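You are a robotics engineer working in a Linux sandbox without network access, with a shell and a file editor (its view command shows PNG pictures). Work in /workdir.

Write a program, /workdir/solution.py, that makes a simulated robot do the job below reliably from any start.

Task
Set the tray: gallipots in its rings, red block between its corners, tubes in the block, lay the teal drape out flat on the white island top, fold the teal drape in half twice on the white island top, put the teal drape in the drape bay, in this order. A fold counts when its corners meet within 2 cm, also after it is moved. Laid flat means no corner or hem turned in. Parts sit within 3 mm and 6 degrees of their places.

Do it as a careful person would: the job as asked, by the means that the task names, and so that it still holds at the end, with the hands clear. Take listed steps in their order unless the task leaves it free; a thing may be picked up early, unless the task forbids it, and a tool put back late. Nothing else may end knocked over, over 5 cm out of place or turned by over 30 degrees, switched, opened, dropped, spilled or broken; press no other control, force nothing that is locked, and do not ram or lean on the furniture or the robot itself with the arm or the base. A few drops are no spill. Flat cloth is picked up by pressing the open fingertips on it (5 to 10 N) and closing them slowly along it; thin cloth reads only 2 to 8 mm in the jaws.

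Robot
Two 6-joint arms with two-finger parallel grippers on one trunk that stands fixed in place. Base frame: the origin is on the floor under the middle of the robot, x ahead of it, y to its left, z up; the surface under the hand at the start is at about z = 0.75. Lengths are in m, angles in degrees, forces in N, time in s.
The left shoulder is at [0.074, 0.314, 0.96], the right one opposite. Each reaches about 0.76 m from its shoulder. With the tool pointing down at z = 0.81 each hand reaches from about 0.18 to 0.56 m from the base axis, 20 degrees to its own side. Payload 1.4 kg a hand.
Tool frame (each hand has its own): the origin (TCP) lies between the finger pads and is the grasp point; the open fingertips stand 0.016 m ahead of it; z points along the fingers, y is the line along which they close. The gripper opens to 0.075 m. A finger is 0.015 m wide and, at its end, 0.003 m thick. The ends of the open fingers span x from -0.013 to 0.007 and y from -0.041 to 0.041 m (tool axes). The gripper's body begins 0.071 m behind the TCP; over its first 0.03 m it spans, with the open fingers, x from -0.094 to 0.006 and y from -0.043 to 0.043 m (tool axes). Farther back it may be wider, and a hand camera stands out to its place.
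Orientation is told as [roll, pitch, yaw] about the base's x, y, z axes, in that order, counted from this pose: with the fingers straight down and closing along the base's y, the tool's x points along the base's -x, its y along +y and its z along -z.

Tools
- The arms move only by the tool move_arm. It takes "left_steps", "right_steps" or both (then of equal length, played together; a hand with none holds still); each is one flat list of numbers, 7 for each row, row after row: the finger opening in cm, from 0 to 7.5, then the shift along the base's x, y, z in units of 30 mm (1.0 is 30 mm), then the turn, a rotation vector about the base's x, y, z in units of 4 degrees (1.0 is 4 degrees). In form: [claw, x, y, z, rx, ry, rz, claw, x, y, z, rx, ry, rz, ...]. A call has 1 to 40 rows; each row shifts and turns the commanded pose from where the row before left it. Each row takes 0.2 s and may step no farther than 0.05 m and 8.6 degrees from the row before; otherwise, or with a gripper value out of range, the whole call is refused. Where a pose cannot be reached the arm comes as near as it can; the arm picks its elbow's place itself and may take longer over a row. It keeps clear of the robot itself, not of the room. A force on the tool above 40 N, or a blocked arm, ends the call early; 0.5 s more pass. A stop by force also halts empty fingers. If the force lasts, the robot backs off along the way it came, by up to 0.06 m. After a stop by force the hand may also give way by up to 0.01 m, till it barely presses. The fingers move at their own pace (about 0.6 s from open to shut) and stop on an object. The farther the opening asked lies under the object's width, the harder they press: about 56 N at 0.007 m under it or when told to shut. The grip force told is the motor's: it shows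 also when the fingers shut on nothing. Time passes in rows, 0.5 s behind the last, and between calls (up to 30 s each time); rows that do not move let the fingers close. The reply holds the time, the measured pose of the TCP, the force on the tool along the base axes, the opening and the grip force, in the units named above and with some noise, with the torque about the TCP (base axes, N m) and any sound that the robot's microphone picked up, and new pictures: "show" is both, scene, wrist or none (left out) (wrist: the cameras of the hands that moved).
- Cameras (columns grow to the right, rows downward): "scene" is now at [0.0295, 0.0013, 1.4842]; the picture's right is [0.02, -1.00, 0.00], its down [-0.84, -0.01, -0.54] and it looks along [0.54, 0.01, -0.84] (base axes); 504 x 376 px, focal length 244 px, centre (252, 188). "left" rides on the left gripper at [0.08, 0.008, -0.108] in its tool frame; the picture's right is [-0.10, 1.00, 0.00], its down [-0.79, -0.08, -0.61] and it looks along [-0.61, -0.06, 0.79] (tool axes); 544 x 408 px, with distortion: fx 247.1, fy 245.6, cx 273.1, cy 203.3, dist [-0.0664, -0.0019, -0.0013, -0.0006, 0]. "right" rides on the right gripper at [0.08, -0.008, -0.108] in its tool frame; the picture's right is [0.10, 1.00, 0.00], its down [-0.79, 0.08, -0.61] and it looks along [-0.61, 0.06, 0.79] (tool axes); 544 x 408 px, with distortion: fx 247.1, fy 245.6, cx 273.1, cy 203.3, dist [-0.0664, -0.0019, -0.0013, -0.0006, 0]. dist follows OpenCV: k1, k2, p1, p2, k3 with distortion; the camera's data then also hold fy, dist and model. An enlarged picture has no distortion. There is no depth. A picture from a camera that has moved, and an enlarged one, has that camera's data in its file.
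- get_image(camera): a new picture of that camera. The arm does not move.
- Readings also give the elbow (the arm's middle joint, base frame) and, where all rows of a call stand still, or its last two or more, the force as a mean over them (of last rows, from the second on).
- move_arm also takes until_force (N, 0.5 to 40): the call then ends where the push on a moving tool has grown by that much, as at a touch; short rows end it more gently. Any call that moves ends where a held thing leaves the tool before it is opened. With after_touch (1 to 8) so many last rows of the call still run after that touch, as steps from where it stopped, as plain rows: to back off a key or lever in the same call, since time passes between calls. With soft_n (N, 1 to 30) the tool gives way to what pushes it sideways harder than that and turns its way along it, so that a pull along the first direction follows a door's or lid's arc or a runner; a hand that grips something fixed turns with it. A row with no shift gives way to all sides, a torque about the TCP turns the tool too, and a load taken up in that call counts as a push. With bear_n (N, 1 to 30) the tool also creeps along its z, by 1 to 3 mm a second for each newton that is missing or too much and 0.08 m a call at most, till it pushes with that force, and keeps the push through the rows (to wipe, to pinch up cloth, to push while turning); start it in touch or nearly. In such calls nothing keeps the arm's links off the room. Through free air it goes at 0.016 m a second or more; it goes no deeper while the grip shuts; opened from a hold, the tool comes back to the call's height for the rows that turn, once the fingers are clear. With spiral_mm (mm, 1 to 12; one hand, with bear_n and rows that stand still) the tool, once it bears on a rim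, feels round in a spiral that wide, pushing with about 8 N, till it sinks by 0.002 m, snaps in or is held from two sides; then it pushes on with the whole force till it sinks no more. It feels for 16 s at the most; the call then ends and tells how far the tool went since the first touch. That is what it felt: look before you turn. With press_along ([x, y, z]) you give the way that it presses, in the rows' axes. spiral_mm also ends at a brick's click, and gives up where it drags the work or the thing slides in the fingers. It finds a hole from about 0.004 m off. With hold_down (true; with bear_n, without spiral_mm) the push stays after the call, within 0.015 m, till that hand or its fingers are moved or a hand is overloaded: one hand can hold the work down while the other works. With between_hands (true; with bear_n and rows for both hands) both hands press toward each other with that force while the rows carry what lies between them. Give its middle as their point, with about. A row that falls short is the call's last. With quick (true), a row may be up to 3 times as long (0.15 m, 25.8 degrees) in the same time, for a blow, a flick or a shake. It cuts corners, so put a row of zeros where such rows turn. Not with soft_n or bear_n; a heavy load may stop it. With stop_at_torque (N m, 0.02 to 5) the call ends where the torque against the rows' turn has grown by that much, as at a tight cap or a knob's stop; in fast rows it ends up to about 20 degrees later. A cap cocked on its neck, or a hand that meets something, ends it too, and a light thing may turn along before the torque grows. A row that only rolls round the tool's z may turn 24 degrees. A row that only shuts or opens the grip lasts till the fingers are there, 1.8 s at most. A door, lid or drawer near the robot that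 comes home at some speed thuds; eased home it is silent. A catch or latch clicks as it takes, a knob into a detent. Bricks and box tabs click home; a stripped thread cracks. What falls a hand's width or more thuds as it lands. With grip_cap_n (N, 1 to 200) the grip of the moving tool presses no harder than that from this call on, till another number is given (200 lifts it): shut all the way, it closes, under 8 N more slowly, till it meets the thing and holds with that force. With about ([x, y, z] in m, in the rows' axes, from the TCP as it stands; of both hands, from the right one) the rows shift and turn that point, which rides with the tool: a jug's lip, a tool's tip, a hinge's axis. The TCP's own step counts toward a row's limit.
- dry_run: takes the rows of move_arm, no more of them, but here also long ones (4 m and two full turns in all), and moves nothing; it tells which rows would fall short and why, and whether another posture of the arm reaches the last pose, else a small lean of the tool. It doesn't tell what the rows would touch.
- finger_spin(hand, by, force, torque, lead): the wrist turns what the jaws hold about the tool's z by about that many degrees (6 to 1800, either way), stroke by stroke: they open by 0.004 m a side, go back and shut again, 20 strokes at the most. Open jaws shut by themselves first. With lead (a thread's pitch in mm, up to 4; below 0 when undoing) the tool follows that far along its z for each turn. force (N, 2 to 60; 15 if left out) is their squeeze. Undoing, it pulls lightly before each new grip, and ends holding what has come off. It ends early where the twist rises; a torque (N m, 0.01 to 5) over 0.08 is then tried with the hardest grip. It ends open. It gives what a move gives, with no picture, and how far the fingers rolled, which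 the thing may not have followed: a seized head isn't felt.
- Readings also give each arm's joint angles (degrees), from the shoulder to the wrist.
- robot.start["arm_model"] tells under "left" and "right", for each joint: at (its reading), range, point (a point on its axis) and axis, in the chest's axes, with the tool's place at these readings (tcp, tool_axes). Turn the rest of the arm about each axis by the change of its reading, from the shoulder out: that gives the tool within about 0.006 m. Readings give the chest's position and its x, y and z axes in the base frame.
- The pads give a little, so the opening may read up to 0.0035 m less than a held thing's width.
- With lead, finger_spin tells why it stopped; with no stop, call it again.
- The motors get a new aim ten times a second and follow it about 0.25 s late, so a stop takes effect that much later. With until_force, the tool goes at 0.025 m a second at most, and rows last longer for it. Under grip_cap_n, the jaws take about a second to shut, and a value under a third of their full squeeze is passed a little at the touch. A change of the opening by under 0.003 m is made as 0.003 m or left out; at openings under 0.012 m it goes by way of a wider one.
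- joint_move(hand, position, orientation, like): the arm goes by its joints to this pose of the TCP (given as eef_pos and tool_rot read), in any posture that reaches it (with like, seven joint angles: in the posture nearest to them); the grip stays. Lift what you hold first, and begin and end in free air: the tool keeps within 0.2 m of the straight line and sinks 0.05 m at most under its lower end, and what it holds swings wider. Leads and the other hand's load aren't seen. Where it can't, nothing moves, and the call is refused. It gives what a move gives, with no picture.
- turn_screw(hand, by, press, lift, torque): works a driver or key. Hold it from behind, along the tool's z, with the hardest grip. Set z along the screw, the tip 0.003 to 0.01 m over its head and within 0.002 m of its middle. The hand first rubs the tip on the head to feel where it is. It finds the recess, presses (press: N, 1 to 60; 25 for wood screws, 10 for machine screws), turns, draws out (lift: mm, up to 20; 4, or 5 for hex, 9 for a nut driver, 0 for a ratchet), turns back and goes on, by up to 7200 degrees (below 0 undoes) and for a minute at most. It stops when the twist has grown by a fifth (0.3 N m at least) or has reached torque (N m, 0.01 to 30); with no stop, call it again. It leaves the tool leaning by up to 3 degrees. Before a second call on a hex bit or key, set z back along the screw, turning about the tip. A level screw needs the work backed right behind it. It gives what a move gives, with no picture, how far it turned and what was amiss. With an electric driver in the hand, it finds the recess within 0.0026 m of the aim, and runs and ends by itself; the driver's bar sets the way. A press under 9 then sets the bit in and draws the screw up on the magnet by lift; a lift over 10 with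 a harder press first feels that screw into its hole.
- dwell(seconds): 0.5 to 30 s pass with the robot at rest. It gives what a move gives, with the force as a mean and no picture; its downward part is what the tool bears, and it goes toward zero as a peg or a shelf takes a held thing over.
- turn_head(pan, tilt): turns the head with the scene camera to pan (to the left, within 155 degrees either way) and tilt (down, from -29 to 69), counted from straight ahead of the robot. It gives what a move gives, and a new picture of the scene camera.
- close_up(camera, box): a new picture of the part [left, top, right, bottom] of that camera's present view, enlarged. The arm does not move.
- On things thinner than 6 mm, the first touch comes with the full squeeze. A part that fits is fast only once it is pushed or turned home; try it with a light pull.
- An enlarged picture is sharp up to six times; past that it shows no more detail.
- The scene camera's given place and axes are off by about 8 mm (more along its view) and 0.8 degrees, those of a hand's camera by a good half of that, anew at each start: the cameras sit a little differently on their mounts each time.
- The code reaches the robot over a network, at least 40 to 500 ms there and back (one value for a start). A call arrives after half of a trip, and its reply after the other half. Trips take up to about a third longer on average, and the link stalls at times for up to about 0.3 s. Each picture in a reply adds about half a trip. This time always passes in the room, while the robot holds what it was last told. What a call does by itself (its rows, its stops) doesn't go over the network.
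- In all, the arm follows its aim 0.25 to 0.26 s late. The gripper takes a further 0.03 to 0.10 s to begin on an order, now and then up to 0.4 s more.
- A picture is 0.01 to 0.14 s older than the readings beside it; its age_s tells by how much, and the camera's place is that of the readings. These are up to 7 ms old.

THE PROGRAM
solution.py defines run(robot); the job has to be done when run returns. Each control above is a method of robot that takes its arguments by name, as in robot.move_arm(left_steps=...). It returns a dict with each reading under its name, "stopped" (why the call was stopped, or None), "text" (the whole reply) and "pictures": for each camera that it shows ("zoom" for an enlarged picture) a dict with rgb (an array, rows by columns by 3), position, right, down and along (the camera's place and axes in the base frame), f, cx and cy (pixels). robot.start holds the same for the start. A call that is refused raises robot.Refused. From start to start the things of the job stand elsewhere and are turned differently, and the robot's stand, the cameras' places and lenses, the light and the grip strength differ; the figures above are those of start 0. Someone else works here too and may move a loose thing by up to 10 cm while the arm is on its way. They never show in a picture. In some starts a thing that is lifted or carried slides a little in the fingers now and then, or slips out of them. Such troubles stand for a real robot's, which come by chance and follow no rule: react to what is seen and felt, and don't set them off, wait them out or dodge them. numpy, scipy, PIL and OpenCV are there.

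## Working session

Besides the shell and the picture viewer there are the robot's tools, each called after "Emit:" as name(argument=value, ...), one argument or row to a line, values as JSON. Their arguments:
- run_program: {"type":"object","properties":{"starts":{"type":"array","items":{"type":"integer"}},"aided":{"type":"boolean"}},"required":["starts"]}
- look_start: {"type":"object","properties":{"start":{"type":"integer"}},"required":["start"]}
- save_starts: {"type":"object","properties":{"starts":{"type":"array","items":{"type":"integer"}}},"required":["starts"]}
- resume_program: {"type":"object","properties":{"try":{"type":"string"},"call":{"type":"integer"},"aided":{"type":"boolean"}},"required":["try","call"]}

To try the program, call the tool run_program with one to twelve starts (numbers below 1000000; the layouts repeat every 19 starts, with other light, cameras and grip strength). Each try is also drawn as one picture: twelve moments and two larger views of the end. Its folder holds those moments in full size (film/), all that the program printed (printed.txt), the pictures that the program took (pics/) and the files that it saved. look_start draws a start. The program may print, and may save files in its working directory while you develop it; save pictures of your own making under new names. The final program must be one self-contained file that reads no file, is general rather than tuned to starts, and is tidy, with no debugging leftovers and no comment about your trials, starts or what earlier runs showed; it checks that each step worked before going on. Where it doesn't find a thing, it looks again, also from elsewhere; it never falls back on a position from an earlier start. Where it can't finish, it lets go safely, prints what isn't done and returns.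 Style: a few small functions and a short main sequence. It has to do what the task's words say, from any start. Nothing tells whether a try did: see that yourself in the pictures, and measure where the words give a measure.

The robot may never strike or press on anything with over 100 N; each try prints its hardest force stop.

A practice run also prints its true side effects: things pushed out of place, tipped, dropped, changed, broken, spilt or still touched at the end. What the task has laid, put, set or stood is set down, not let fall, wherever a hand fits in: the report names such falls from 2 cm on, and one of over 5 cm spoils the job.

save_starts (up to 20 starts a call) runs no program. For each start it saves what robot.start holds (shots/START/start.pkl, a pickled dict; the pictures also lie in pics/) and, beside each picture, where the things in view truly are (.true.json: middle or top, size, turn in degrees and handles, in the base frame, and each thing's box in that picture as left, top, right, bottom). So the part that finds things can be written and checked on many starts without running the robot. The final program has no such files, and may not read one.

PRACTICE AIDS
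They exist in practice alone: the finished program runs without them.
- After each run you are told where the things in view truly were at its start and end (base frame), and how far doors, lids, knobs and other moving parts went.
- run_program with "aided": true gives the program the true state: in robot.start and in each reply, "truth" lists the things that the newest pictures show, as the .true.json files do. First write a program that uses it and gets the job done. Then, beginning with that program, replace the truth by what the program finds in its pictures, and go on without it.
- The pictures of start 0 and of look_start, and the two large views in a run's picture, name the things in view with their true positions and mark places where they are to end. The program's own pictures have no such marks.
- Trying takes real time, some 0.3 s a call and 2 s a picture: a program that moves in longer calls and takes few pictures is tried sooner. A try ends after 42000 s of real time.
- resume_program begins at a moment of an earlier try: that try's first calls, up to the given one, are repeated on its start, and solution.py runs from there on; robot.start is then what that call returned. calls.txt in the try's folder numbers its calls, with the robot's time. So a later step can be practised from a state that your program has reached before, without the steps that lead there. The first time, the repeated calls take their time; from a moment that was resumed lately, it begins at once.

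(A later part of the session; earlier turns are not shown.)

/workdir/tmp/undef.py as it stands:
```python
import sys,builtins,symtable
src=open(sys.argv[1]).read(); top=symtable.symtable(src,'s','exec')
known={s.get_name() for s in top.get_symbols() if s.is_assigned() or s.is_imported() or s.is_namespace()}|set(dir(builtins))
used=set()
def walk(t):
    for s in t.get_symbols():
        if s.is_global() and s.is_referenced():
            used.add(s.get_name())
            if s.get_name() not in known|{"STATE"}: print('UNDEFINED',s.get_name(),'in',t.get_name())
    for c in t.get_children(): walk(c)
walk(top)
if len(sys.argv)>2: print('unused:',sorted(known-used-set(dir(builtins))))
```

```bash
cd /workdir && cat dev/p1_base.py
```

```text
"""Sets the transfer tray, then spreads the teal drape, folds it twice and lays it in its bay."""
import cv2
import numpy as np
from scipy.optimize import least_squares
from scipy.spatial.transform import Rotation

TOP = 0.75                     # height of the island top
FLOOR = TOP + 0.004            # height of the tray's floor
UP = np.array([0.0, 0.0, 1.0])
FINGERS_DOWN = np.diag([-1.0, 1.0, -1.0])
OPEN = 0.075
FINGER_END = 0.016


class Failed(Exception):
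    """A step did not work, and trying again has not helped."""


class Slipped(Failed):
    """A thing has left its place or the fingers; the step can begin again."""


# ---------------------------------------------------------------- geometry

def turn(vector):
    return cv2.Rodrigues(np.asarray(vector, float))[0]


def turn_between(a, b):
    return Rotation.from_matrix(b[:3, :3] @ a[:3, :3].T).as_rotvec()


def frame(origin, axes=np.eye(3)):
    pose = np.eye(4)
    pose[:3, :3], pose[:3, 3] = axes, origin
    return pose


def shifted(pose, shift, spin=(0, 0, 0)):
    """The pose moved, and turned about its own origin, in base axes."""
    return frame(pose[:3, 3] + shift, turn(spin) @ pose[:3, :3])


def gap(a, b):
    return np.r_[b[:3, 3] - a[:3, 3], turn_between(a, b)]


def placed(pose, points):
    return np.asarray(points, float) @ pose[:3, :3].T + pose[:3, 3]


def level(xy, z):
    return np.array([xy[0], xy[1], z])


def unit(vector):
    return vector / np.linalg.norm(vector, axis=-1, keepdims=True)


def heading(vector):
    return np.degrees(np.arctan2(vector[1], vector[0]))


def toward(yaw):
    return np.array([np.cos(np.radians(yaw)), np.sin(np.radians(yaw)), 0.0])


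def wrapped(angle, period=360):
    return (angle + period / 2) % period - period / 2


def apart(a, b):
    return np.linalg.norm((a - b)[..., :2], axis=-1)


def nearest(poses, point):
    return min(poses, key=lambda pose: apart(pose[:3, 3], point), default=None)


def around(point, radius):
    return point + radius * np.vstack([np.eye(3), -np.eye(3)])


def circle(radius, z, count=36):
    angles = np.linspace(0, 2 * np.pi, count, endpoint=False)
    return np.c_[radius * np.cos(angles), radius * np.sin(angles), np.full(count, z)]


def flat_points(points):
    return np.asarray(points, np.float32)[:, :2].copy()


def upright(point, yaw):
    return frame(point, turn(UP * np.radians(yaw)))


def hand_pose(point, yaw, lean=0.0):
    """Tool pose with a level closing line, the fingers leaning towards yaw."""
    return frame(point, turn(UP * np.radians(yaw)) @ turn([0, -np.radians(lean), 0]) @ FINGERS_DOWN)


# ---------------------------------------------------------------- pictures

class View:
    """A picture with its camera: `told` is the camera's pose as read, `pose` the corrected one."""

    def __init__(self, picture, correct, cast):
        axes = np.stack([picture["right"], picture["down"], picture["along"]], axis=1)
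        self.told = frame(picture["position"], Rotation.from_matrix(axes).as_matrix())
        self.correct = correct
        self.refresh()
        self.lens = np.array([[picture["f"], 0, picture["cx"] - 0.5],
                              [0, picture.get("fy", picture["f"]), picture["cy"] - 0.5], [0, 0, 1]])
        self.dist = np.array(picture.get("dist", np.zeros(5)), float)
        self.rgb = (picture["rgb"] / cast).astype(np.float32)
        self.size = np.array(self.rgb.shape[1::-1])

    def refresh(self):
        self.pose = self.correct(self.told)

    @property
    def origin(self):
        return self.pose[:3, 3]

    def project(self, points):
        local = placed(np.linalg.inv(self.pose), points)
        flat = local[..., :2] / np.maximum(local[..., 2:], 1e-3)
        x, y = np.moveaxis(np.clip(flat, -1.6, 1.6), -1, 0)
        k1, k2, p1, p2, k3 = self.dist
        r2 = x * x + y * y
        k = 1 + r2 * (k1 + r2 * (k2 + r2 * k3))
        bent = [x * k + 2 * p1 * x * y + p2 * (r2 + 2 * x * x), y * k + 2 * p2 * x * y + p1 * (r2 + 2 * y * y)]
        return np.stack(bent, axis=-1) * self.lens.diagonal()[:2] + self.lens[:2, 2]

    def local_rays(self, pixels):
        pixels = np.asarray(pixels, float).reshape(-1, 1, 2)
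        if not len(pixels):
            return np.zeros((0, 3))
        flat = cv2.undistortPointsIter(pixels, self.lens, self.dist, None, None, (3, 20, 1e-6))[:, 0]
        return np.c_[flat, np.ones(len(flat))]

    def rays(self, pixels):
        return self.local_rays(pixels) @ self.pose[:3, :3].T

    def on_level(self, pixels, z):
        return meet_level(self.origin, self.rays(pixels), z)

    def shows(self, pixels, margin=3):
        return np.all((pixels > margin) & (pixels < self.size - 1 - margin), axis=-1)

    def sample(self, image, points):
        return sample(image, self.project(points))


def meet_level(origin, rays, z):
    return origin + rays * ((z - origin[2]) / np.minimum(rays[:, 2], -1e-6))[:, None]


def sample(image, pixels):
    """Image values at fractional pixels, which come as rows by columns by 2."""
    pixels = pixels.astype(np.float32)
    return cv2.remap(image, pixels[..., 0], pixels[..., 1], cv2.INTER_LINEAR, borderMode=cv2.BORDER_REPLICATE)


def colour_cast(rgb):
    """A camera's colour cast, judged from the lighter ones of the pixels that are nearly grey."""
    some = rgb[::4, ::4].reshape(-1, 3).astype(float)
    some = some[(some.max(1) < 250) & (some.min(1) > 0.55 * some.max(1)) & (some.min(1) > 50)]
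    if len(some) < 200:
        return np.ones(3)
    some = some[some[:, 0] >= np.median(some[:, 0])]
    return np.median(some / some.mean(1, keepdims=True), axis=0)


# ---------------------------------------------------------------- arms

JOINTS = [0, 1, 3, 4, 5, 6]                                    # the third reading is no joint
FRICTION = np.radians([0.2, 0.55, 0.45, 0.45, 0.4, 0.35])      # how far a moving joint trails its aim
STIFFNESS = np.array([80.0, 80, 80, 20, 10, 10])               # N m / rad
SAG = 0.00015                                                  # m / N by which the arm bends unread
ELBOW_BENT = np.radians(27)
STAND = np.array([0.176, 0.44, 0.858])                         # the arms keep out of this box round the robot
HAND_BALLS = np.array([[0.08, 0, -0.108, 0.026], [0.03, 0, -0.14, 0.015],          # camera and its rod
                       [-0.044, 0.018, -0.112, 0.046], [-0.044, -0.018, -0.112, 0.046],
                       [-0.01, 0.042, -0.09, 0.018], [-0.01, -0.042, -0.09, 0.018], [-0.03, 0, -0.06, 0.035],
                       [-0.08, 0.03, -0.066, 0.018], [-0.08, 0, -0.066, 0.018], [-0.08, -0.03, -0.066, 0.018]])
LINK_RADII = (0.06, 0.045, 0.04, 0.04)
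NO_BALLS = np.zeros((0, 4))


class Arm:
    """Kinematics of one arm, with the errors of its joint readings and of its camera's mount."""

    def __init__(self, side, start):
        model, chest = start["arm_model"][side], np.array(start["chest position"])
        self.side = side
        self.zero = np.radians(model["at"])[JOINTS]
        self.limits = np.radians(model["range"])[JOINTS] + np.radians([4, -4])
        self.limits[2, 0] = ELBOW_BENT
        self.points = np.array(model["point"])[JOINTS] + chest
        self.axes = unit(np.array(model["axis"])[JOINTS])
        self.tool = frame(model["tcp"] + chest, Rotation.from_matrix(np.transpose(model["tool_axes"])).as_matrix())
        self.offsets, self.mount = np.zeros(6), np.zeros(6)
        self.lead = np.array([-FRICTION, FRICTION])   # aim minus angle, turning down and up
        self.way = np.zeros(6)
        self.obstacles = NO_BALLS
        self.read(start)
        self.aim, self.goal, self.opening = self.angles, self.angles, OPEN

    def read(self, reply):
        axes = Rotation.from_euler("xyz", reply[self.side + "_tool_rot"], degrees=True).as_matrix()
        told = frame(reply[self.side + "_eef_pos"], axes @ FINGERS_DOWN)
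        self.angles = np.radians(reply[self.side + "_joint angles"])[JOINTS]
        pose, jacobian = self.forward(self.angles)
        weight = np.array([1, 1, 1, 0.1, 0.1, 0.1])
        self.angles = self.angles + damped_solve(jacobian * weight[:, None], gap(pose, told) * weight, 0.05)
        self.told = told
        self.width = reply[self.side + "_width"]
        self.force = np.array(reply[self.side + "_contact_force"])

    def chain(self, angles):
        """The joints' points and axes, and the tool's pose, at these joint angles."""
        chain, points, axes = np.eye(4), [], []
        for point, axis, angle in zip(self.points, self.axes, angles - self.zero):
            points.append(placed(chain, point))
            axes.append(chain[:3, :3] @ axis)
            spin = turn(axis * angle)
            chain = chain @ frame(point - spin @ point, spin)
        return np.array(points), np.array(axes), chain @ self.tool

    def forward(self, angles):
        """Tool pose and Jacobian at these joint angles."""
        points, axes, pose = self.chain(angles)
        return pose, np.vstack([np.cross(axes, pose[:3, 3] - points).T, axes.T])

    def hull(self, angles):
        """Balls, as x, y, z and radius, that cover the hand and then the arm."""
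        points, _, pose = self.chain(angles)
        links = [np.c_[np.linspace(a, b, 7), np.full(7, radius)]
                 for a, b, radius in zip(points[1:], points[2:], LINK_RADII)]
        return np.vstack([np.c_[placed(pose, HAND_BALLS[:, :3]), HAND_BALLS[:, 3]], *links])

    def solve(self, pose, angles=None):
        """Joint readings that put the tool at this true pose, and whether they reach it."""
        if angles is None:
            swing = np.radians(self.bearing(pose[:3, 3])) * self.axes[0, 2]
            angles = np.r_[swing, np.radians([25, 95, 50, 90, 0])]
        weight, miss = np.array([1, 1, 1, 0.2, 0.2, 0.2]), 0
        for _ in range(30):
            now, jacobian = self.forward(angles + self.offsets)
            error = gap(now, pose) * weight
            if np.linalg.norm(error) < 5e-5 or abs(miss - np.linalg.norm(error)) < 0.01 * miss:
                break
            miss = np.linalg.norm(error)
            step = damped_solve(jacobian * weight[:, None], error, 0.01)
            angles = np.clip(angles + step * min(1, 0.4 / np.abs(step).max()), *self.limits.T)
        return angles, np.linalg.norm(error) < 1e-3

    def strain(self, pose, other=NO_BALLS, force=0):
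        """How awkward a pose is: infinite where it is out of reach or the hand has no room."""
        angles, found = self.solve(pose)
        if not found or np.any(np.abs(angles[:, None] - self.limits) < 0.05) or self.room(angles, force) < 0:
            return np.inf
        crowding = max(0, 0.045 - ball_gap(self.hull(angles + self.offsets), other))
        return max(0, 50 - np.degrees(angles[2])) + 3000 * crowding

    def reaches(self, *poses):
        return all(self.strain(pose) < np.inf for pose in poses)

    def room(self, angles, force=0):
        """The hand's distance from the robot's stand, from the island and from what stands on it."""
        aim = angles + self.yielding(angles, -UP * force) if force else angles
        told, true = self.hull(aim)[:len(HAND_BALLS)], self.hull(angles + self.offsets)
        stand = (np.abs(told[:, :3]) - told[:, 3:] - STAND).max(1).min()
        return min(stand, (true[:, 2] - true[:, 3]).min() - TOP - 0.006, ball_gap(true, self.obstacles))

    def yielding(self, angles, push):
        """How far the joints' aims have to lie beyond their angles for the tool to push so."""
        return self.forward(angles)[1][:3].T @ push / STIFFNESS

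    def bearing(self, point):
        return heading(point - self.points[0])

    def true_tool(self, angles, told, offsets):
        return self.forward(angles + offsets)[0] @ np.linalg.inv(self.forward(angles)[0]) @ told

    @property
    def pose(self):
        return self.true_tool(self.angles, self.told, self.offsets)

    @property
    def point(self):
        return self.pose[:3, 3]

    def correct_by(self, shift):
        """Takes it that the tool truly lies shifted by so much from where it was thought to be."""
        self.offsets = self.offsets + damped_solve(self.forward(self.angles)[1], np.r_[shift, 0, 0, 0], 0.02)

    def camera_correction(self):
        """A function from the camera's told pose to its true one, for the present posture."""
        angles, told = self.angles, self.told

        def correct(camera, errors=None):
            errors = np.r_[self.offsets, self.mount] if errors is None else errors
            on_tool = shifted(np.linalg.inv(told) @ camera, errors[6:9], errors[9:])
            return self.true_tool(angles, told, errors[:6]) @ on_tool
        return correct

    def aims(self, poses, push):
        """Joint aims that follow the poses, leading friction and pushing with the given force."""
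        angles, aims = self.angles, []
        for pose in poses:
            before, angles = angles, self.solve(pose, angles)[0]
            if np.linalg.norm(self.forward(angles + self.offsets)[0][:3, 3] - pose[:3, 3]) > 0.01:
                raise Failed(f"a place is out of the {self.side} arm's reach")
            self.way = np.clip(self.way + (angles - before) / np.radians(0.06), -1, 1)
            lead = (self.lead[0] * (1 - self.way) + self.lead[1] * (1 + self.way)) / 2
            aims.append(angles + lead + self.yielding(angles, push))
        self.goal = angles
        return aims

    def learn_lead(self):
        self.aim = self.angles + np.clip(self.aim - self.angles, -0.035, 0.035)
        short = np.clip(self.goal - self.angles, -0.01, 0.01) * 0.6
        self.lead += np.outer([1, 0], short * (self.way < -0.5)) + np.outer([0, 1], short * (self.way > 0.5))
        self.lead = np.clip(self.lead, np.array([-3 * FRICTION, -FRICTION]), np.array([FRICTION, 3 * FRICTION]))

    def row(self, aim, opening):
        step = gap(self.forward(self.aim)[0], self.forward(aim)[0])
        self.aim = aim
        return [opening * 100, *(step[:3] / 0.03), *(np.degrees(step[3:]) / 4)]


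def ball_gap(some, others):
    gaps = np.linalg.norm(some[:, None, :3] - others[:, :3], axis=2) - some[:, 3:] - others[:, 3]
    return gaps.min(initial=1.0)


def damped_solve(matrix, wanted, damping):
    return matrix.T @ np.linalg.solve(matrix @ matrix.T + damping ** 2 * np.eye(len(wanted)), wanted)


def steps_needed(a, b, shift, degrees):
    step = gap(a, b)
    return max(1, int(np.ceil(max(np.linalg.norm(step[:3]) / shift, np.degrees(np.linalg.norm(step[3:])) / degrees))))


class Rig:
    """The robot: moves its arms along true poses and takes pictures with corrected cameras."""

    def __init__(self, robot):
        self.robot = robot
        self.left, self.right = self.arms = [Arm(side, robot.start) for side in ("left", "right")]
        self.head_errors = np.zeros(6)
        self.casts = {camera: colour_cast(picture["rgb"]) for camera, picture in robot.start["pictures"].items()}
        self.scene = self.view(robot.start["pictures"]["scene"])
        self.eyes = {arm: (self.view(robot.start["pictures"][arm.side], arm), arm.pose) for arm in self.arms}

    def other(self, arm):
        return self.right if arm is self.left else self.left

    def hull_beside(self, arm):
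        other = self.other(arm)
        return other.hull(other.angles + other.offsets)

    def view(self, picture, arm=None):
        if arm:
            return View(picture, arm.camera_correction(), self.casts[arm.side])
        return View(picture, self.correct_head, self.casts["scene"])

    def correct_head(self, camera, errors=None):
        errors = self.head_errors if errors is None else errors
        return camera @ frame(errors[:3], turn(errors[3:]))

    def call(self, tool, **arguments):
        reply = getattr(self.robot, tool)(**arguments)
        for arm in self.arms:
            if arm.side + "_eef_pos" in reply:
                arm.read(reply)
        return reply

    def look(self, arm=None):
        """A whole picture from this arm's camera, or from the head's."""
        camera = arm.side if arm else "scene"
        view = self.view(self.call("get_image", camera=camera)["pictures"][camera], arm)
        if not arm:
            self.scene = view
        return view

    def zoom(self, points, arm=None):
        """A picture from this arm's camera, or from the head's, enlarged to hold these points."""
        whole = self.scene
        if arm:
            whole, hand = self.eyes[arm]
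            points = placed(hand @ np.linalg.inv(arm.pose), points)
        pixels, size = whole.project(points), whole.size
        half = size / 2 * np.clip((np.ptp(pixels, axis=0) / size).max(), 1 / 6, 1)
        middle = np.clip((pixels.min(0) + pixels.max(0)) / 2, half, size - half)
        box = [int(round(edge)) for edge in (*(middle - half), *(middle + half))]
        return self.view(self.call("close_up", camera=arm.side if arm else "scene", box=box)["pictures"]["zoom"], arm)

    def play(self, aims, openings=None, **options):
        """Sends the arms through joint aims; returns why they were stopped, or None."""
        if self.clearance(aims) < 0.008:
            raise Failed("the arms would get in each other's way")
        rows, longest = {arm: [] for arm in aims}, (0.14, 24) if options.get("quick") else (0.047, 8)
        for index in range(len(next(iter(aims.values())))):
            ends = {arm: (arm.aim, aims[arm][index]) for arm in aims}
            parts = max(steps_needed(arm.forward(a)[0], arm.forward(b)[0], *longest) for arm, (a, b) in ends.items())
            for arm, (a, b) in ends.items():
                opening = openings[arm][index] if openings else arm.opening
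                rows[arm] += [arm.row(a + (b - a) * (part + 1) / parts, opening) for part in range(parts)]
                arm.opening = opening
        for first in range(0, len(next(iter(rows.values()))), 40):
            steps = {arm.side + "_steps": np.ravel(rows[arm][first:first + 40]).tolist() for arm in aims}
            reply = self.call("move_arm", **steps, **options)
            halted = [arm for arm in aims if reply["stopped"] or f"{arm.side} hand out of reach" in reply["text"]]
            for arm in halted:
                arm.aim, arm.way = arm.angles, np.zeros(6)
            if halted:
                return reply["stopped"] or "out of reach"
        return None

    def clearance(self, aims):
        """How near the arms come to each other on their way through these joint aims."""
        count = len(next(iter(aims.values())))
        hulls = [[arm.hull(angles + arm.offsets) for angles in aims.get(arm, [arm.angles] * count)]
                 for arm in self.arms]
        return min(map(ball_gap, *hulls))

    def move(self, paths, speed=0.18, push=(0, 0, 0), learn=True, **options):
        """Takes each arm in straight lines through its poses, all in step."""
        last, poses = {arm: arm.pose for arm in paths}, {arm: [] for arm in paths}
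        for index in range(len(next(iter(paths.values())))):
            count = max(steps_needed(last[arm], paths[arm][index], speed * 0.2, 7.5) for arm in paths)
            for arm in paths:
                step = gap(last[arm], paths[arm][index])
                poses[arm] += [shifted(last[arm], step[:3] * part, step[3:] * part)
                               for part in np.arange(1, count + 1) / count]
                last[arm] = paths[arm][index]
        stopped = self.play({arm: arm.aims(poses[arm], np.array(push)) for arm in paths}, **options)
        if learn and not stopped and not np.any(push):
            for arm in paths:
                arm.learn_lead()
        return stopped

    def travel(self, goals, **options):
        """Swings each arm through the free air to its pose, round its own base and evenly in height."""
        if not all(arm.solve(pose)[1] for arm, pose in goals.items()):
            raise Failed("a place is out of reach")
        ends = {arm: (arm.angles, arm.solve(pose)[0]) for arm, pose in goals.items()}
        count = max(max(steps_needed(arm.pose, goals[arm], 0.033, 5.5), int(np.abs(b - a).max() / 0.11))
                    for arm, (a, b) in ends.items())
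        paths = {arm: [arm.forward(angles + arm.offsets)[0] for angles in np.linspace(a, b, count + 1)[1:]]
                 for arm, (a, b) in ends.items()}
        for arm, path in paths.items():
            for pose, z in zip(path, np.linspace(arm.point[2], path[-1][2, 3], count + 1)[1:]):
                pose[2, 3] = z
        return self.move(paths, speed=0.23, **options)

    def settle(self, poses, within=0.001, tries=4):
        """Repeats a move until friction leaves the tools no farther off than that."""
        for _ in range(tries):
            off = {arm: [pose] for arm, pose in poses.items() if np.linalg.norm(pose[:3, 3] - arm.point) > within}
            if not off or self.move(off):
                break

    def press(self, arm, pose, force):
        """Presses on a surface that is expected at this pose; returns how much lower it was felt."""
        self.move({arm: [shifted(pose, UP * 0.012)]}, speed=0.1)
        stages = [(0.009, 0), (0.006, 0), (0.003, 0), (0, 0), (0, 1 / 3), (0, 2 / 3), (0, 1)]
        self.play({arm: [arm.aims([shifted(pose, UP * z)], -UP * force * part)[0] for z, part in stages]})
        lower = pose[2, 3] - arm.point[2] - force * SAG
        arm.correct_by(UP * lower)
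        return lower

    def feel_top(self, arm, pose, force):
        """Presses till the surface is felt where it is expected."""
        for _ in range(3):
            if abs(self.press(arm, pose, force)) < 0.004:
                return

    def grip(self, arms, opening, steps=1, **options):
        openings = {arm: np.linspace(arm.opening, opening, steps + 1)[1:] for arm in arms}
        return self.play({arm: [arm.aim] * steps for arm in arms}, openings, **options)
```

```bash
cd /workdir && cat tmp/fp.py; cat dev/e45.py; ls -d runs/* 2>/dev/null | tail -5; ls | head -30
```

```text
# fp.py RUN_START mode cols scale [from to]: pictures of a final-build run; mode h = head zooms, w = wrist
import sys,glob,json,cv2,numpy as np
def tile(ims,cols,out='/workdir/tmp/m.png'):
    h=max(i.shape[0] for i in ims); w=max(i.shape[1] for i in ims); rows=-(-len(ims)//cols)
    M=np.zeros((rows*h,cols*w,3),np.uint8)
    for k,im in enumerate(ims):
        r,c=divmod(k,cols); M[r*h:r*h+im.shape[0],c*w:c*w+im.shape[1]]=im
    cv2.imwrite(out,M)
run=sys.argv[1].replace('_','_start'); mode=sys.argv[2]; cols=int(sys.argv[3]); W=int(sys.argv[4])
lo,hi=(int(sys.argv[5]),int(sys.argv[6])) if len(sys.argv)>5 else (0,9999)
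ims=[]
for f in sorted(glob.glob(f'/workdir/runs/{run}/pics/*.png')):
    n=int(f.split('/')[-1][:3])
    if not lo<=n<=hi: continue
    j=json.load(open(f[:-3]+'json')); head=j['position'][2]>1.35
    if (mode=='h' and head and 'zoom' in f) or (mode=='w' and not head) or mode=='a':
        im=cv2.imread(f); s=W/max(im.shape[1],im.shape[0]*4/3); im=cv2.resize(im,None,fx=s,fy=s,interpolation=cv2.INTER_AREA); cv2.putText(im,f.split('/')[-1][:-4],(3,12),0,0.42,(0,0,255)); ims.append(im)
print(len(ims)); tile(ims,cols)
JOB[0]=('x',set_tubes); P['play']=0.04
@guarded
def run(robot):
    log('NOTE key V',len(P)); main(robot)
runs/179_start287
runs/179_start288
runs/179_start289
runs/179_start290
runs/179_start291
__pycache__
b.sh
dev
f.sh
pics
r.sh
runs
shots
solution.py
start0
tmp
```

```bash
cd /workdir && cat runs/179_start281/printed.txt; tail -25 runs/179_start281/calls.txt | cut -c1-200; ls runs/179_start281/pics | tail -24; cat runs/179_start283/printed.txt;  ls runs/179_start283/pics | tail -4; cat dev/d0.py | head -150
```

```text
Stopped because a place is out of the right arm's reach. Not done: fold it in half again, put the drape in its bay.
351 471.3 s move_arm
352 472.3 s turn_head
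353 472.4 s close_up
354 473.5 s turn_head
355 473.6 s close_up
356 474.6 s turn_head
357 474.7 s close_up
358 481.1 s move_arm
359 481.1 s get_image
360 482.5 s move_arm
361 484.5 s move_arm
362 486.9 s move_arm
363 488.0 s move_arm
364 490.6 s move_arm
365 491.3 s move_arm
366 492.4 s turn_head
367 492.5 s close_up
368 499.1 s move_arm
369 500.0 s move_arm
370 502.1 s move_arm
371 502.1 s get_image
372 505.3 s move_arm
373 506.7 s move_arm
374 508.2 s move_arm
375 514.3 s move_arm
381_scene.json
381_scene.png
382_zoom.json
382_zoom.png
389_scene.json
389_scene.png
390_zoom.json
390_zoom.png
391_scene.json
391_scene.png
392_zoom.json
392_zoom.png
393_scene.json
393_scene.png
394_zoom.json
394_zoom.png
396_left.json
396_left.png
403_scene.json
403_scene.png
404_zoom.json
404_zoom.png
408_right.json
408_right.png
Stopped because the drape would not lie flat. Not done: lay the drape out flat, fold the drape in half, turn it for the second fold, fold it in half again, put the drape in its bay.
366_scene.json
366_scene.png
367_zoom.json
367_zoom.png
FREE=[None]; BOX=[None]; P={}
def V(name,default): return P.get(name,default)
NAMES={GALLIPOT:'steel gallipot',BLOCK:'red tube block',TUBE:'flushing tube'}
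def check(part,tray,pose):
    if not TRUTH: return
    O=level(np.array(TRUTH['transfer tray'][0]['centre'])+[-0.1277,-0.0012,0],FLOOR); c=placed(np.linalg.inv(tray)@pose,UP*part.size[2]/2)
    if part is TUBE: O=np.array(TRUTH['red tube block'][0]['centre'])-UP*0.014-CORNERS
    t=min(TRUTH[NAMES[part]],key=lambda t:np.linalg.norm(t['centre']-O-c))
    log('NOTE    true-est',((t['centre']-O-c)*1000).round(1),'tilt',t['tilt'])
def failed():
    import traceback; e=sys.exc_info()[1]; log('NOTE FAILED',repr(e),[(fr.name,fr.lineno) for fr in traceback.extract_tb(e.__traceback__)])
def guarded(f):
    def run(robot):
        try: f(robot)
        except Exception: failed()
    return run
def mm(v): return (np.asarray(v)*1000).round().astype(int).tolist()
FOUR=((0,3),(1,3),(2,3)); TWO=((0,3),(1,2))
def pairs(rig,name,ps=TWO):
    if not TRUTH: return
    c=corners(rig); log('NOTE',name,[mm(c[a]-c[b]) for a,b in ps],'max',int(1000*max(np.linalg.norm(c[a]-c[b]) for a,b in (ps if len(ps)==2 else [(i,j) for i in range(4) for j in range(i)]))))
def note_free(hold,corner,free):
    if not TRUTH: return
    c=np.array(TRUTH['teal drape'][0]['own_corners']); true=c[np.linalg.norm(c-free[hold],axis=1).argmin()]
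    log('NOTE free',hold.arm.side,None if corner is None else (mm((corner-free[hold])[:2]),mm((corner-true)[:2])))
def note_release(rig,ends):
    if TRUTH: corners(rig)
    f=FREE[0]; FREE[0]=None
    if BOX[0] is not None: log('PEEKM', rig.zoom(BOX[0]).n); log('PEEKR', rig.look(rig.right).n)
    log('NOTE release',[(mm(h.tip-(f[h] if f else 0)),'took',mm([h.taken,h.reach]),'z',h.arm.pose[:3,2].round(2).tolist(),'y',h.arm.pose[:3,1].round(2).tolist()) for h in ends])
def peek(rig,arm):
    if TRUTH: log('PEEKW',rig.zoom(placed(arm.pose,[[0,0.06,0.05],[0,-0.06,0.05],[0,0,-0.03]]),arm).n)
def hang(rig):
    if TRUTH:
        c=corners(rig); m=c[:2].mean(0); log('NOTE key hang',mm(c[:2,2]-TOP),'C',mm(c[2]-level(c[1],TOP)),'D',mm(c[3]-level(c[0],TOP))); log('PEEKH',_N[0])
def stage(rig,tray,name):
    name='turned' if name=='turn_strip' else name
    ps=dict(lay_flat=((0,1),(3,2)),fold_once=TWO,turned=TWO,fold_again=FOUR,fold_strip=FOUR,stow=FOUR).get(name)
    if ps:
        if name=='stow': survey_drape(rig)
        if name!='lay_flat': log('PEEK',_N[0])
        pairs(None,name,ps)
    dump(rig,name,tray=tray)
def set_tubes(rig,tray):
    for arm in rig.arms: arm.obstacles = np.vstack([rim_balls(tray), *(part.balls(tray @ frame(place)) for part, place in PLACES)]) + [0, 0, 0, 0.003]
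def resumed(robot):
    rig,st=restore(robot); return rig,st['tray'],st['name']
def chain(rig,tray,*steps):
    for f in steps: f(rig,tray); stage(rig,tray,f.__name__)
LAYOUTS={0: [0.434, -0.245], 1: [0.413, -0.225], 2: [0.353, -0.274], 3: [0.429, -0.178], 4: [0.443, -0.259], 5: [0.461, -0.187], 6: [0.432, -0.176], 7: [0.428, -0.198], 8: [0.418, -0.247], 9: [0.462, -0.344], 10: [0.485, -0.261], 11: [0.469, -0.171], 12: [0.436, -0.18], 13: [0.36, -0.146], 14: [0.379, -0.332], 15: [0.414, -0.339], 16: [0.407, -0.274], 17: [0.376, -0.252], 18: [0.411, -0.253]}
def layout(robot):
    c=np.array([t for t in robot.start['truth'] if t['name']=='teal drape'][0]['centre'][:2])
    return min(LAYOUTS,key=lambda k:np.linalg.norm(c-LAYOUTS[k]))
main=run; run=guarded(main)
def peek_held(fold):
    h=fold.holds[1]
    if fold.length<0.4: log('PEEKG',fold.rig.zoom(h.tip+np.outer([-0.06,0.06],[1,1,0])).n)
```

```bash
cd /workdir && python3 tmp/fp.py 179_281 a 3 500 392 410; ls runs/179_start281/ runs/179_start281/film; cp tmp/m.png tmp/m1.png; python3 tmp/fp.py 179_283 h 4 380 200 400
```

```text
7
runs/179_start281/:
calls.txt
film
film.png
pics
printed.txt
solution.py

runs/179_start281/film:
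00_0s.png
01_34s.png
02_66s.png
03_97s.png
04_135s.png
05_183s.png
06_271s.png
07_342s.png
08_417s.png
09_443s.png
10_473s.png
11_514s.png
13
```

View /workdir/tmp/m1.png

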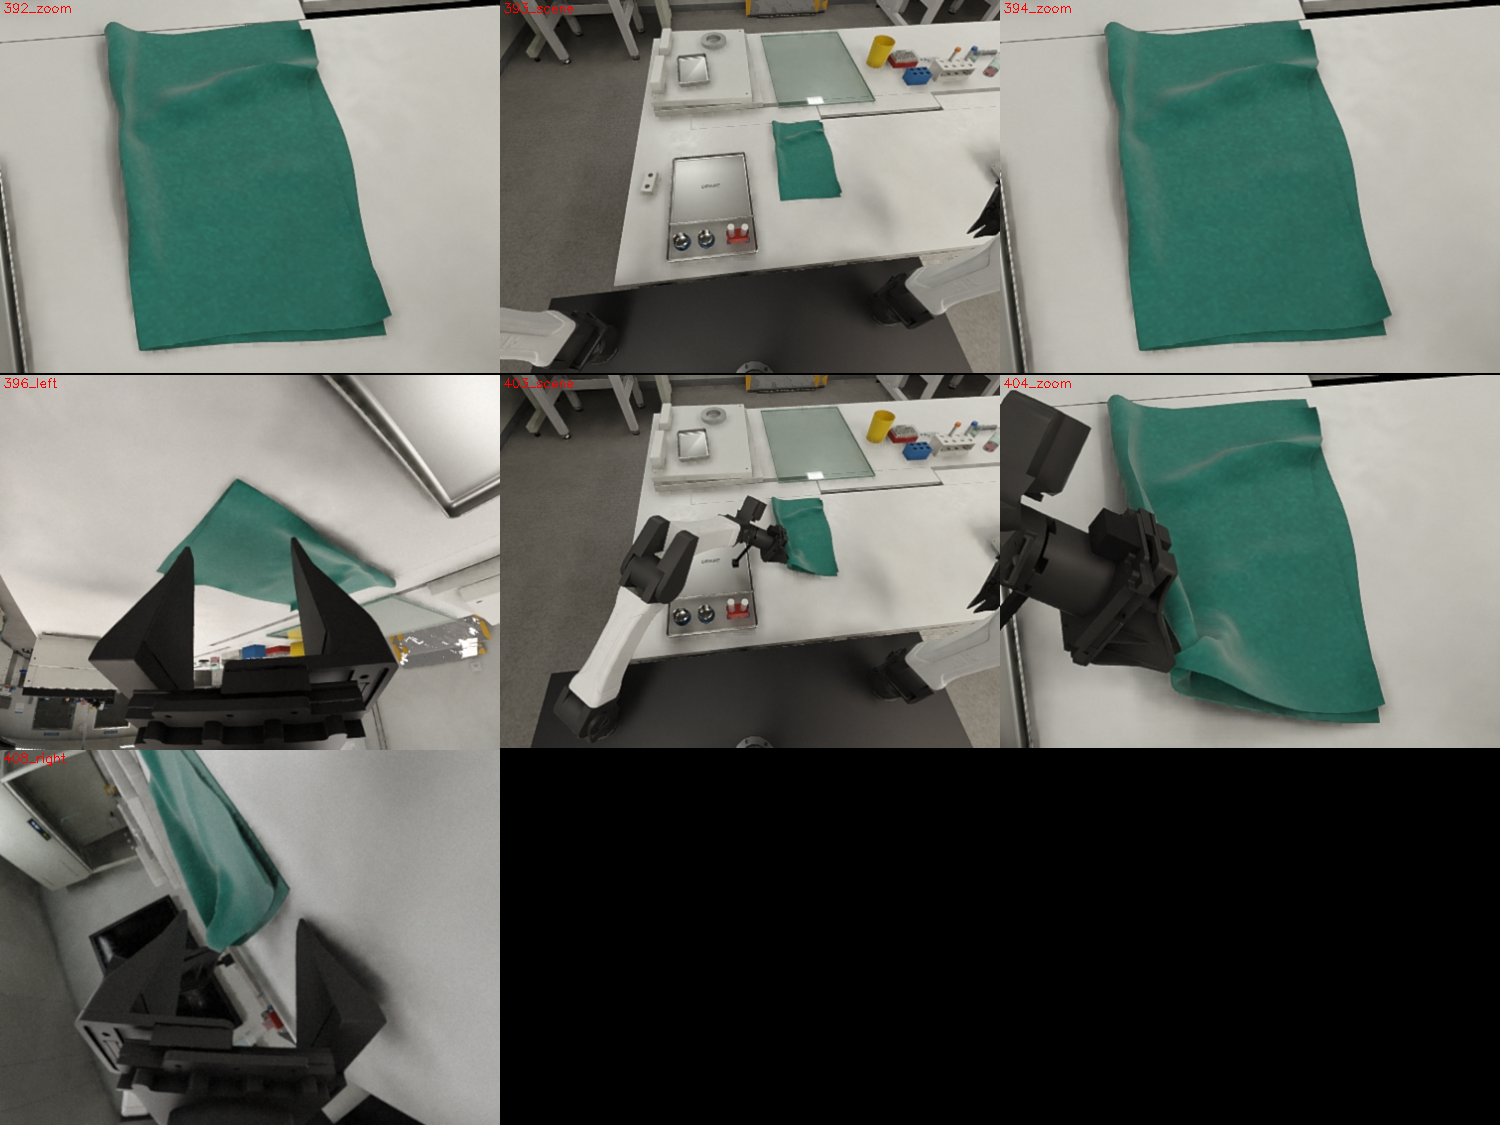

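View /workdir/tmp/m.png

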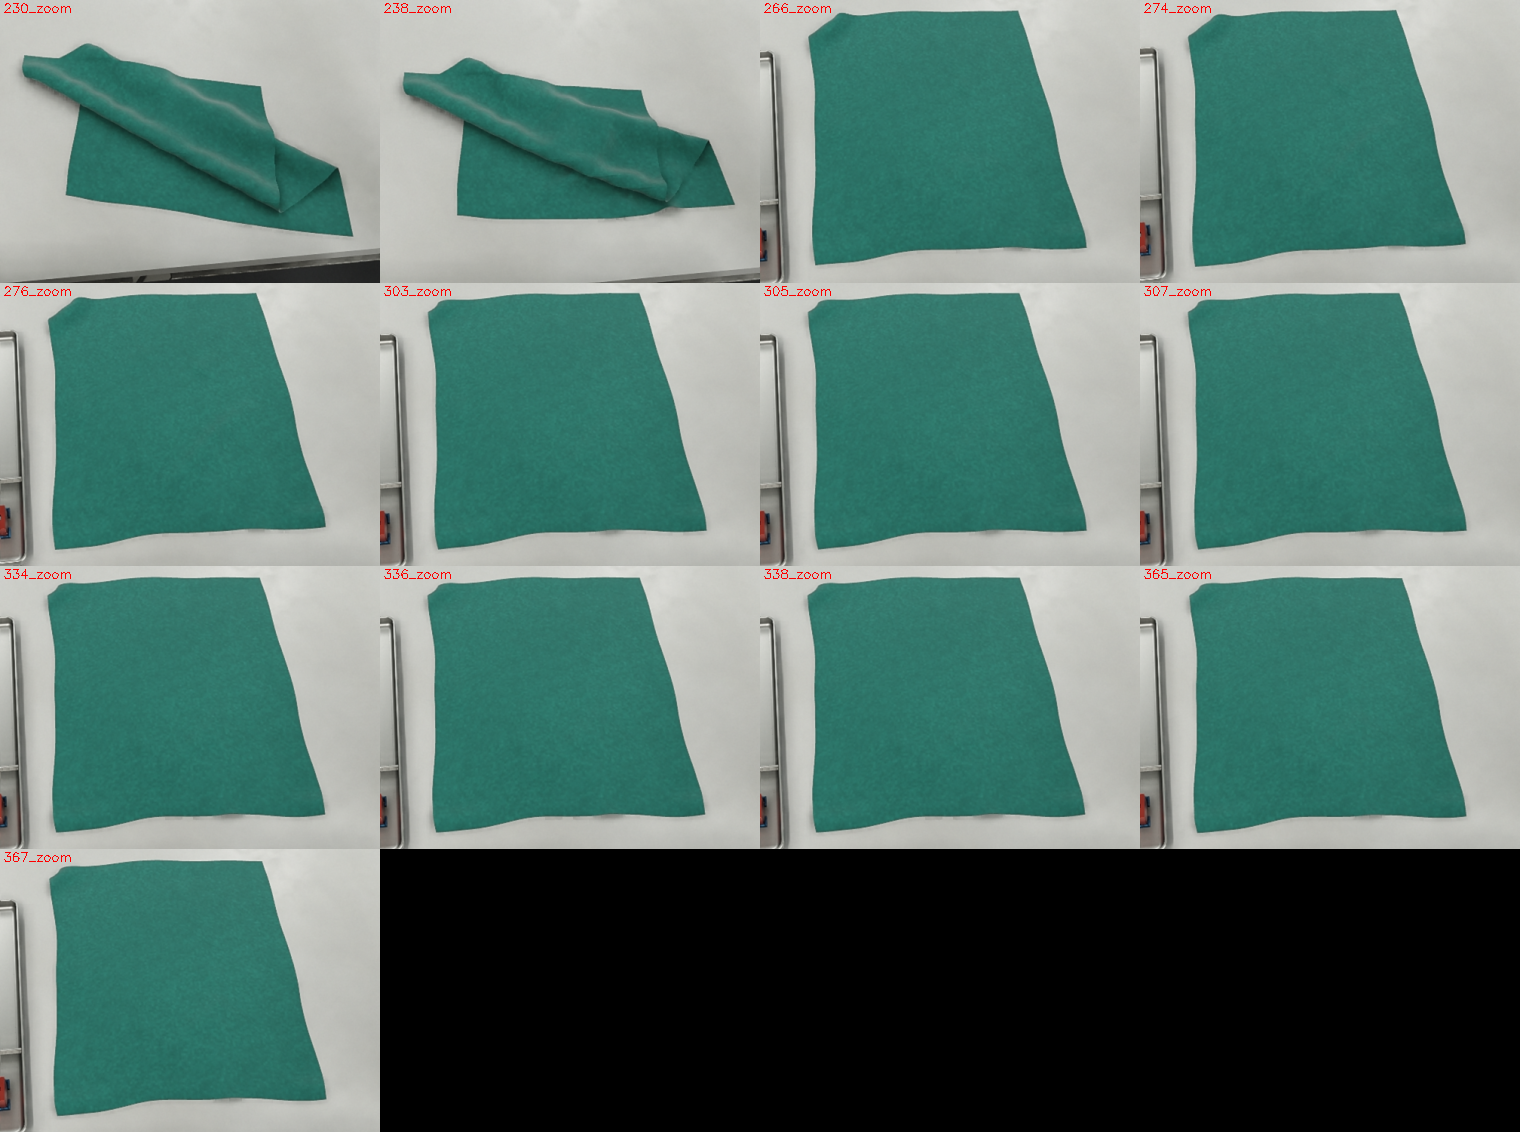

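```bash
cd /workdir && ls runs/179_start288/pics | tail -2; python3 tmp/fp.py 179_288 h 4 380 440 600; ls shots | head -3; cat b.sh
```

```text
470_zoom.json
470_zoom.png
5
0
1
10
#!/bin/bash
# development build: parts + debug hooks + experiment
cd /workdir; cat dev/p[0-9]_*.py dev/dbg.py "$@" > solution.py; python3 -m py_compile solution.py && python3 tmp/undef.py solution.py && date
```

View /workdir/tmp/m.png

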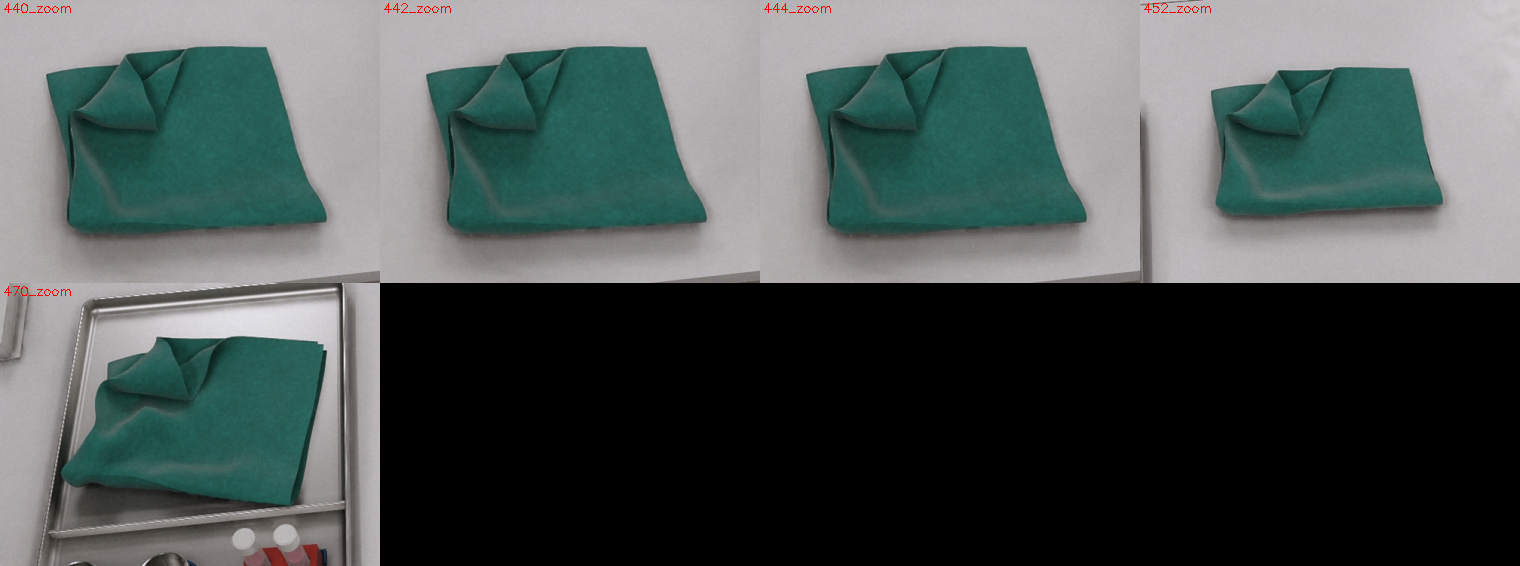

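```bash
cd /workdir && cat tmp/fs.py; cat tmp/edit.py; cat dev/dbg.py | head -80
```

```text
# fs.py RUN: top-down views (1 px = 1 mm, grid 20 mm) of the packet after fold 2 and in the bay, final-build runs
exec(open('/workdir/tmp/dev.py').read())
import json
def log(*a): pass
ims=[]
for d in sorted(glob.glob(f'/workdir/runs/{sys.argv[1]}_start*')):
    if 'Stopped' in open(d+'/printed.txt').read(): continue
    L=[f for f in sorted(glob.glob(d+'/pics/*zoom.png')) if json.load(open(f[:-3]+'json'))['position'][2]>1.35]
    for f in (L[-3],L[-1]):
        j=json.load(open(f[:-3]+'json')); j['rgb']=cv2.imread(f)[...,::-1]
        v=View(j,lambda c:c,colour_cast(j['rgb'])); p=v.on_level(pixels_of(teal_mask(v)),.758); c=four_corners(p); m=c.mean(0)
        w=unit(c[2]-c[1]+c[3]-c[0]); a=np.cross(UP,w); t=np.arange(140,-140,-1)/1000
        im=np.clip(v.sample(v.rgb,m+t[:,None,None]*w+t[None,:,None]*a)[...,::-1]*1.35,0,255).astype(np.uint8).copy()
        cv2.putText(im,d[-3:],(230,275),0,0.5,(0,0,255)); cv2.line(im,(5,5),(25,5),(0,0,255)); cv2.line(im,(5,5),(5,25),(0,0,255)); ims.append(im)
tile(ims,6)
def edit(p,pairs):
    import glob
    p,=glob.glob(f'/workdir/dev/{p}_*.py'); s=open(p).read()
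    for a,b in pairs:
        assert s.count(a)==1,a
        s=s.replace(a,b)
    open(p,'w').write(s)

# ---- development only
import builtins, pickle, time, sys
np.set_printoptions(precision=4,suppress=True,linewidth=200)
_LOG=open("log.txt","w")
def log(*a):
    if a[0] is not None: builtins.print(*a,file=_LOG,flush=True)
QUALITY=[]
def quality(spare): QUALITY[:] = np.round(spare).astype(int).tolist()
TRUTH={}
_call=Rig.call
_N=[0]
_T=[time.process_time()]
def call(self,tool,**kw):
    cpu=time.process_time()-_T[0]
    r=_call(self,tool,**kw); _N[0]+=1; _T[0]=time.process_time()
    if r.get('truth'):
        names={t['name'] for t in r['truth']}
        for n in names: TRUTH[n]=[t for t in r['truth'] if t['name']==n]
    s=f"#{_N[0]} {tool} t={r.get('time')}"+(f" cpu={cpu:.1f}" if cpu>1 else '')
    for a in self.arms:
        if a.side+'_steps' in kw:
            e=''
            if hasattr(a,'goal'): e='err '+str(((a.forward(a.angles)[0]-a.forward(a.goal)[0])[:3,3]*1000).round(1))+str(np.degrees(a.angles-a.goal).round(1))
            s+=f" | {a.side[0]} n={len(kw[a.side+'_steps'])//7} at {a.point} {e} F{a.force} w={a.width} g={r[a.side+'_grasp_force']}"
    s+=' '+str({k:v for k,v in kw.items() if not k.endswith('_steps')} or '')
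    extra=[l for l in r['text'].split('\n') if not l.startswith(('time','left_','right_','chest','head','left joints','right joints')) and 'times; it has' not in l]
    log(s,*extra)
    return r
Rig.call=call
_view=Rig.view
VIEWS=[]
def view(self,picture,arm=None):
    v=_view(self,picture,arm); v.n=_N[0]
    pickle.dump(dict(n=_N[0],picture={k:x for k,x in picture.items()},pose=v.pose,side=arm and arm.side,tool=arm.pose if arm else None,width=arm.width if arm else None,arms=[a.pose for a in self.arms],state=[{k:x for k,x in a.__dict__.items()} for a in self.arms],head=self.head_errors,cast=self.casts[arm.side if arm else 'scene'],truth=dict(TRUTH)),open(f'view_{_N[0]:03d}.pkl','wb'))
    return v
Rig.view=view
def dump(rig,name,**extra):
    pickle.dump(dict(arms=[{k:v for k,v in a.__dict__.items()} for a in rig.arms],head=rig.head_errors,casts=rig.casts,eyes=[(rig.eyes[a][0].pose,rig.eyes[a][0].lens,rig.eyes[a][0].dist,rig.eyes[a][0].size,rig.eyes[a][1]) for a in rig.arms],n=_N[0],**extra),open(name+'.pkl','wb'))
    log('DUMP',name,'at call',_N[0])
def drape_truth(rig):
    t=TRUTH.get('teal drape')
    if t: log('DRAPE',{k:v for k,v in t[0].items() if k not in('name','corners')}); return np.array(t[0]['own_corners'])

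def restore(robot):
    import base64
    sts=[pickle.loads(base64.b64decode(x)) for x in STATE]
    st=min(sts,key=lambda st:sum(np.abs(np.radians(robot.start[d['side']+'_joint angles'])[JOINTS]-d['angles']).sum() for d in st['arms'])+abs(st['time']-robot.start['time'])*(0.01 if st['time'] else 0))
    rig=Rig.__new__(Rig); rig.robot=robot; rig.arms=[]
    for d in st['arms']:
        a=Arm.__new__(Arm); a.obstacles=np.zeros((0,4)); a.__dict__.update(d); rig.arms.append(a)
    rig.left,rig.right=rig.arms; rig.head_errors=st['head']; _N[0]=st['n']
    rig.casts=st.get('casts') or {c:np.ones(3) for c in('scene','left','right')}
    rig.eyes={}
    for a,e in zip(rig.arms,st.get('eyes',[None,None])):
        if e is None: rig.eyes[a]=(rig.look(a),a.pose); continue
        v=View.__new__(View); v.pose,v.lens,v.dist,v.size=e[:4]; rig.eyes[a]=(v,e[4])
    rig.look()
    return rig,st
def corners(rig=None):
    if not TRUTH: return np.zeros((4,3))
    if rig: rig.look()
    t=TRUTH['teal drape'][0]; c=np.array(t['own_corners'])
    log('DRAPE',(c[:,:3]*1000).round().astype(int).tolist(),{k:v for k,v in t.items() if k not in('name','corners','own_corners','box','centre','size')})
    return c
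def snap(rig,pts=None):
    c=corners(rig) if pts is None else pts
    m=np.array(TRUTH['teal drape'][0]['centre']); pts=np.vstack([c,m])
    return rig.zoom(np.vstack([pts+[0.06,0.06,0],pts-[0.06,0.06,0]]))

_clear=Rig.clearance
def clearance(self,aims):
    c=_clear(self,aims)
    if c<0.03: log('NOTE key clearance',round(c,3))
    for a,L in aims.items():
        ob=min(ball_gap(a.hull(q+a.offsets),a.obstacles[a.obstacles[:,2]>TOP+0.015]) for q in L)
        if ob<0.004: log('NOTE key obstacle',a.side[0],round(ob,3),_N[0]+1)
    return c
Rig.clearance=clearance
def again(rig,hold,free):
```

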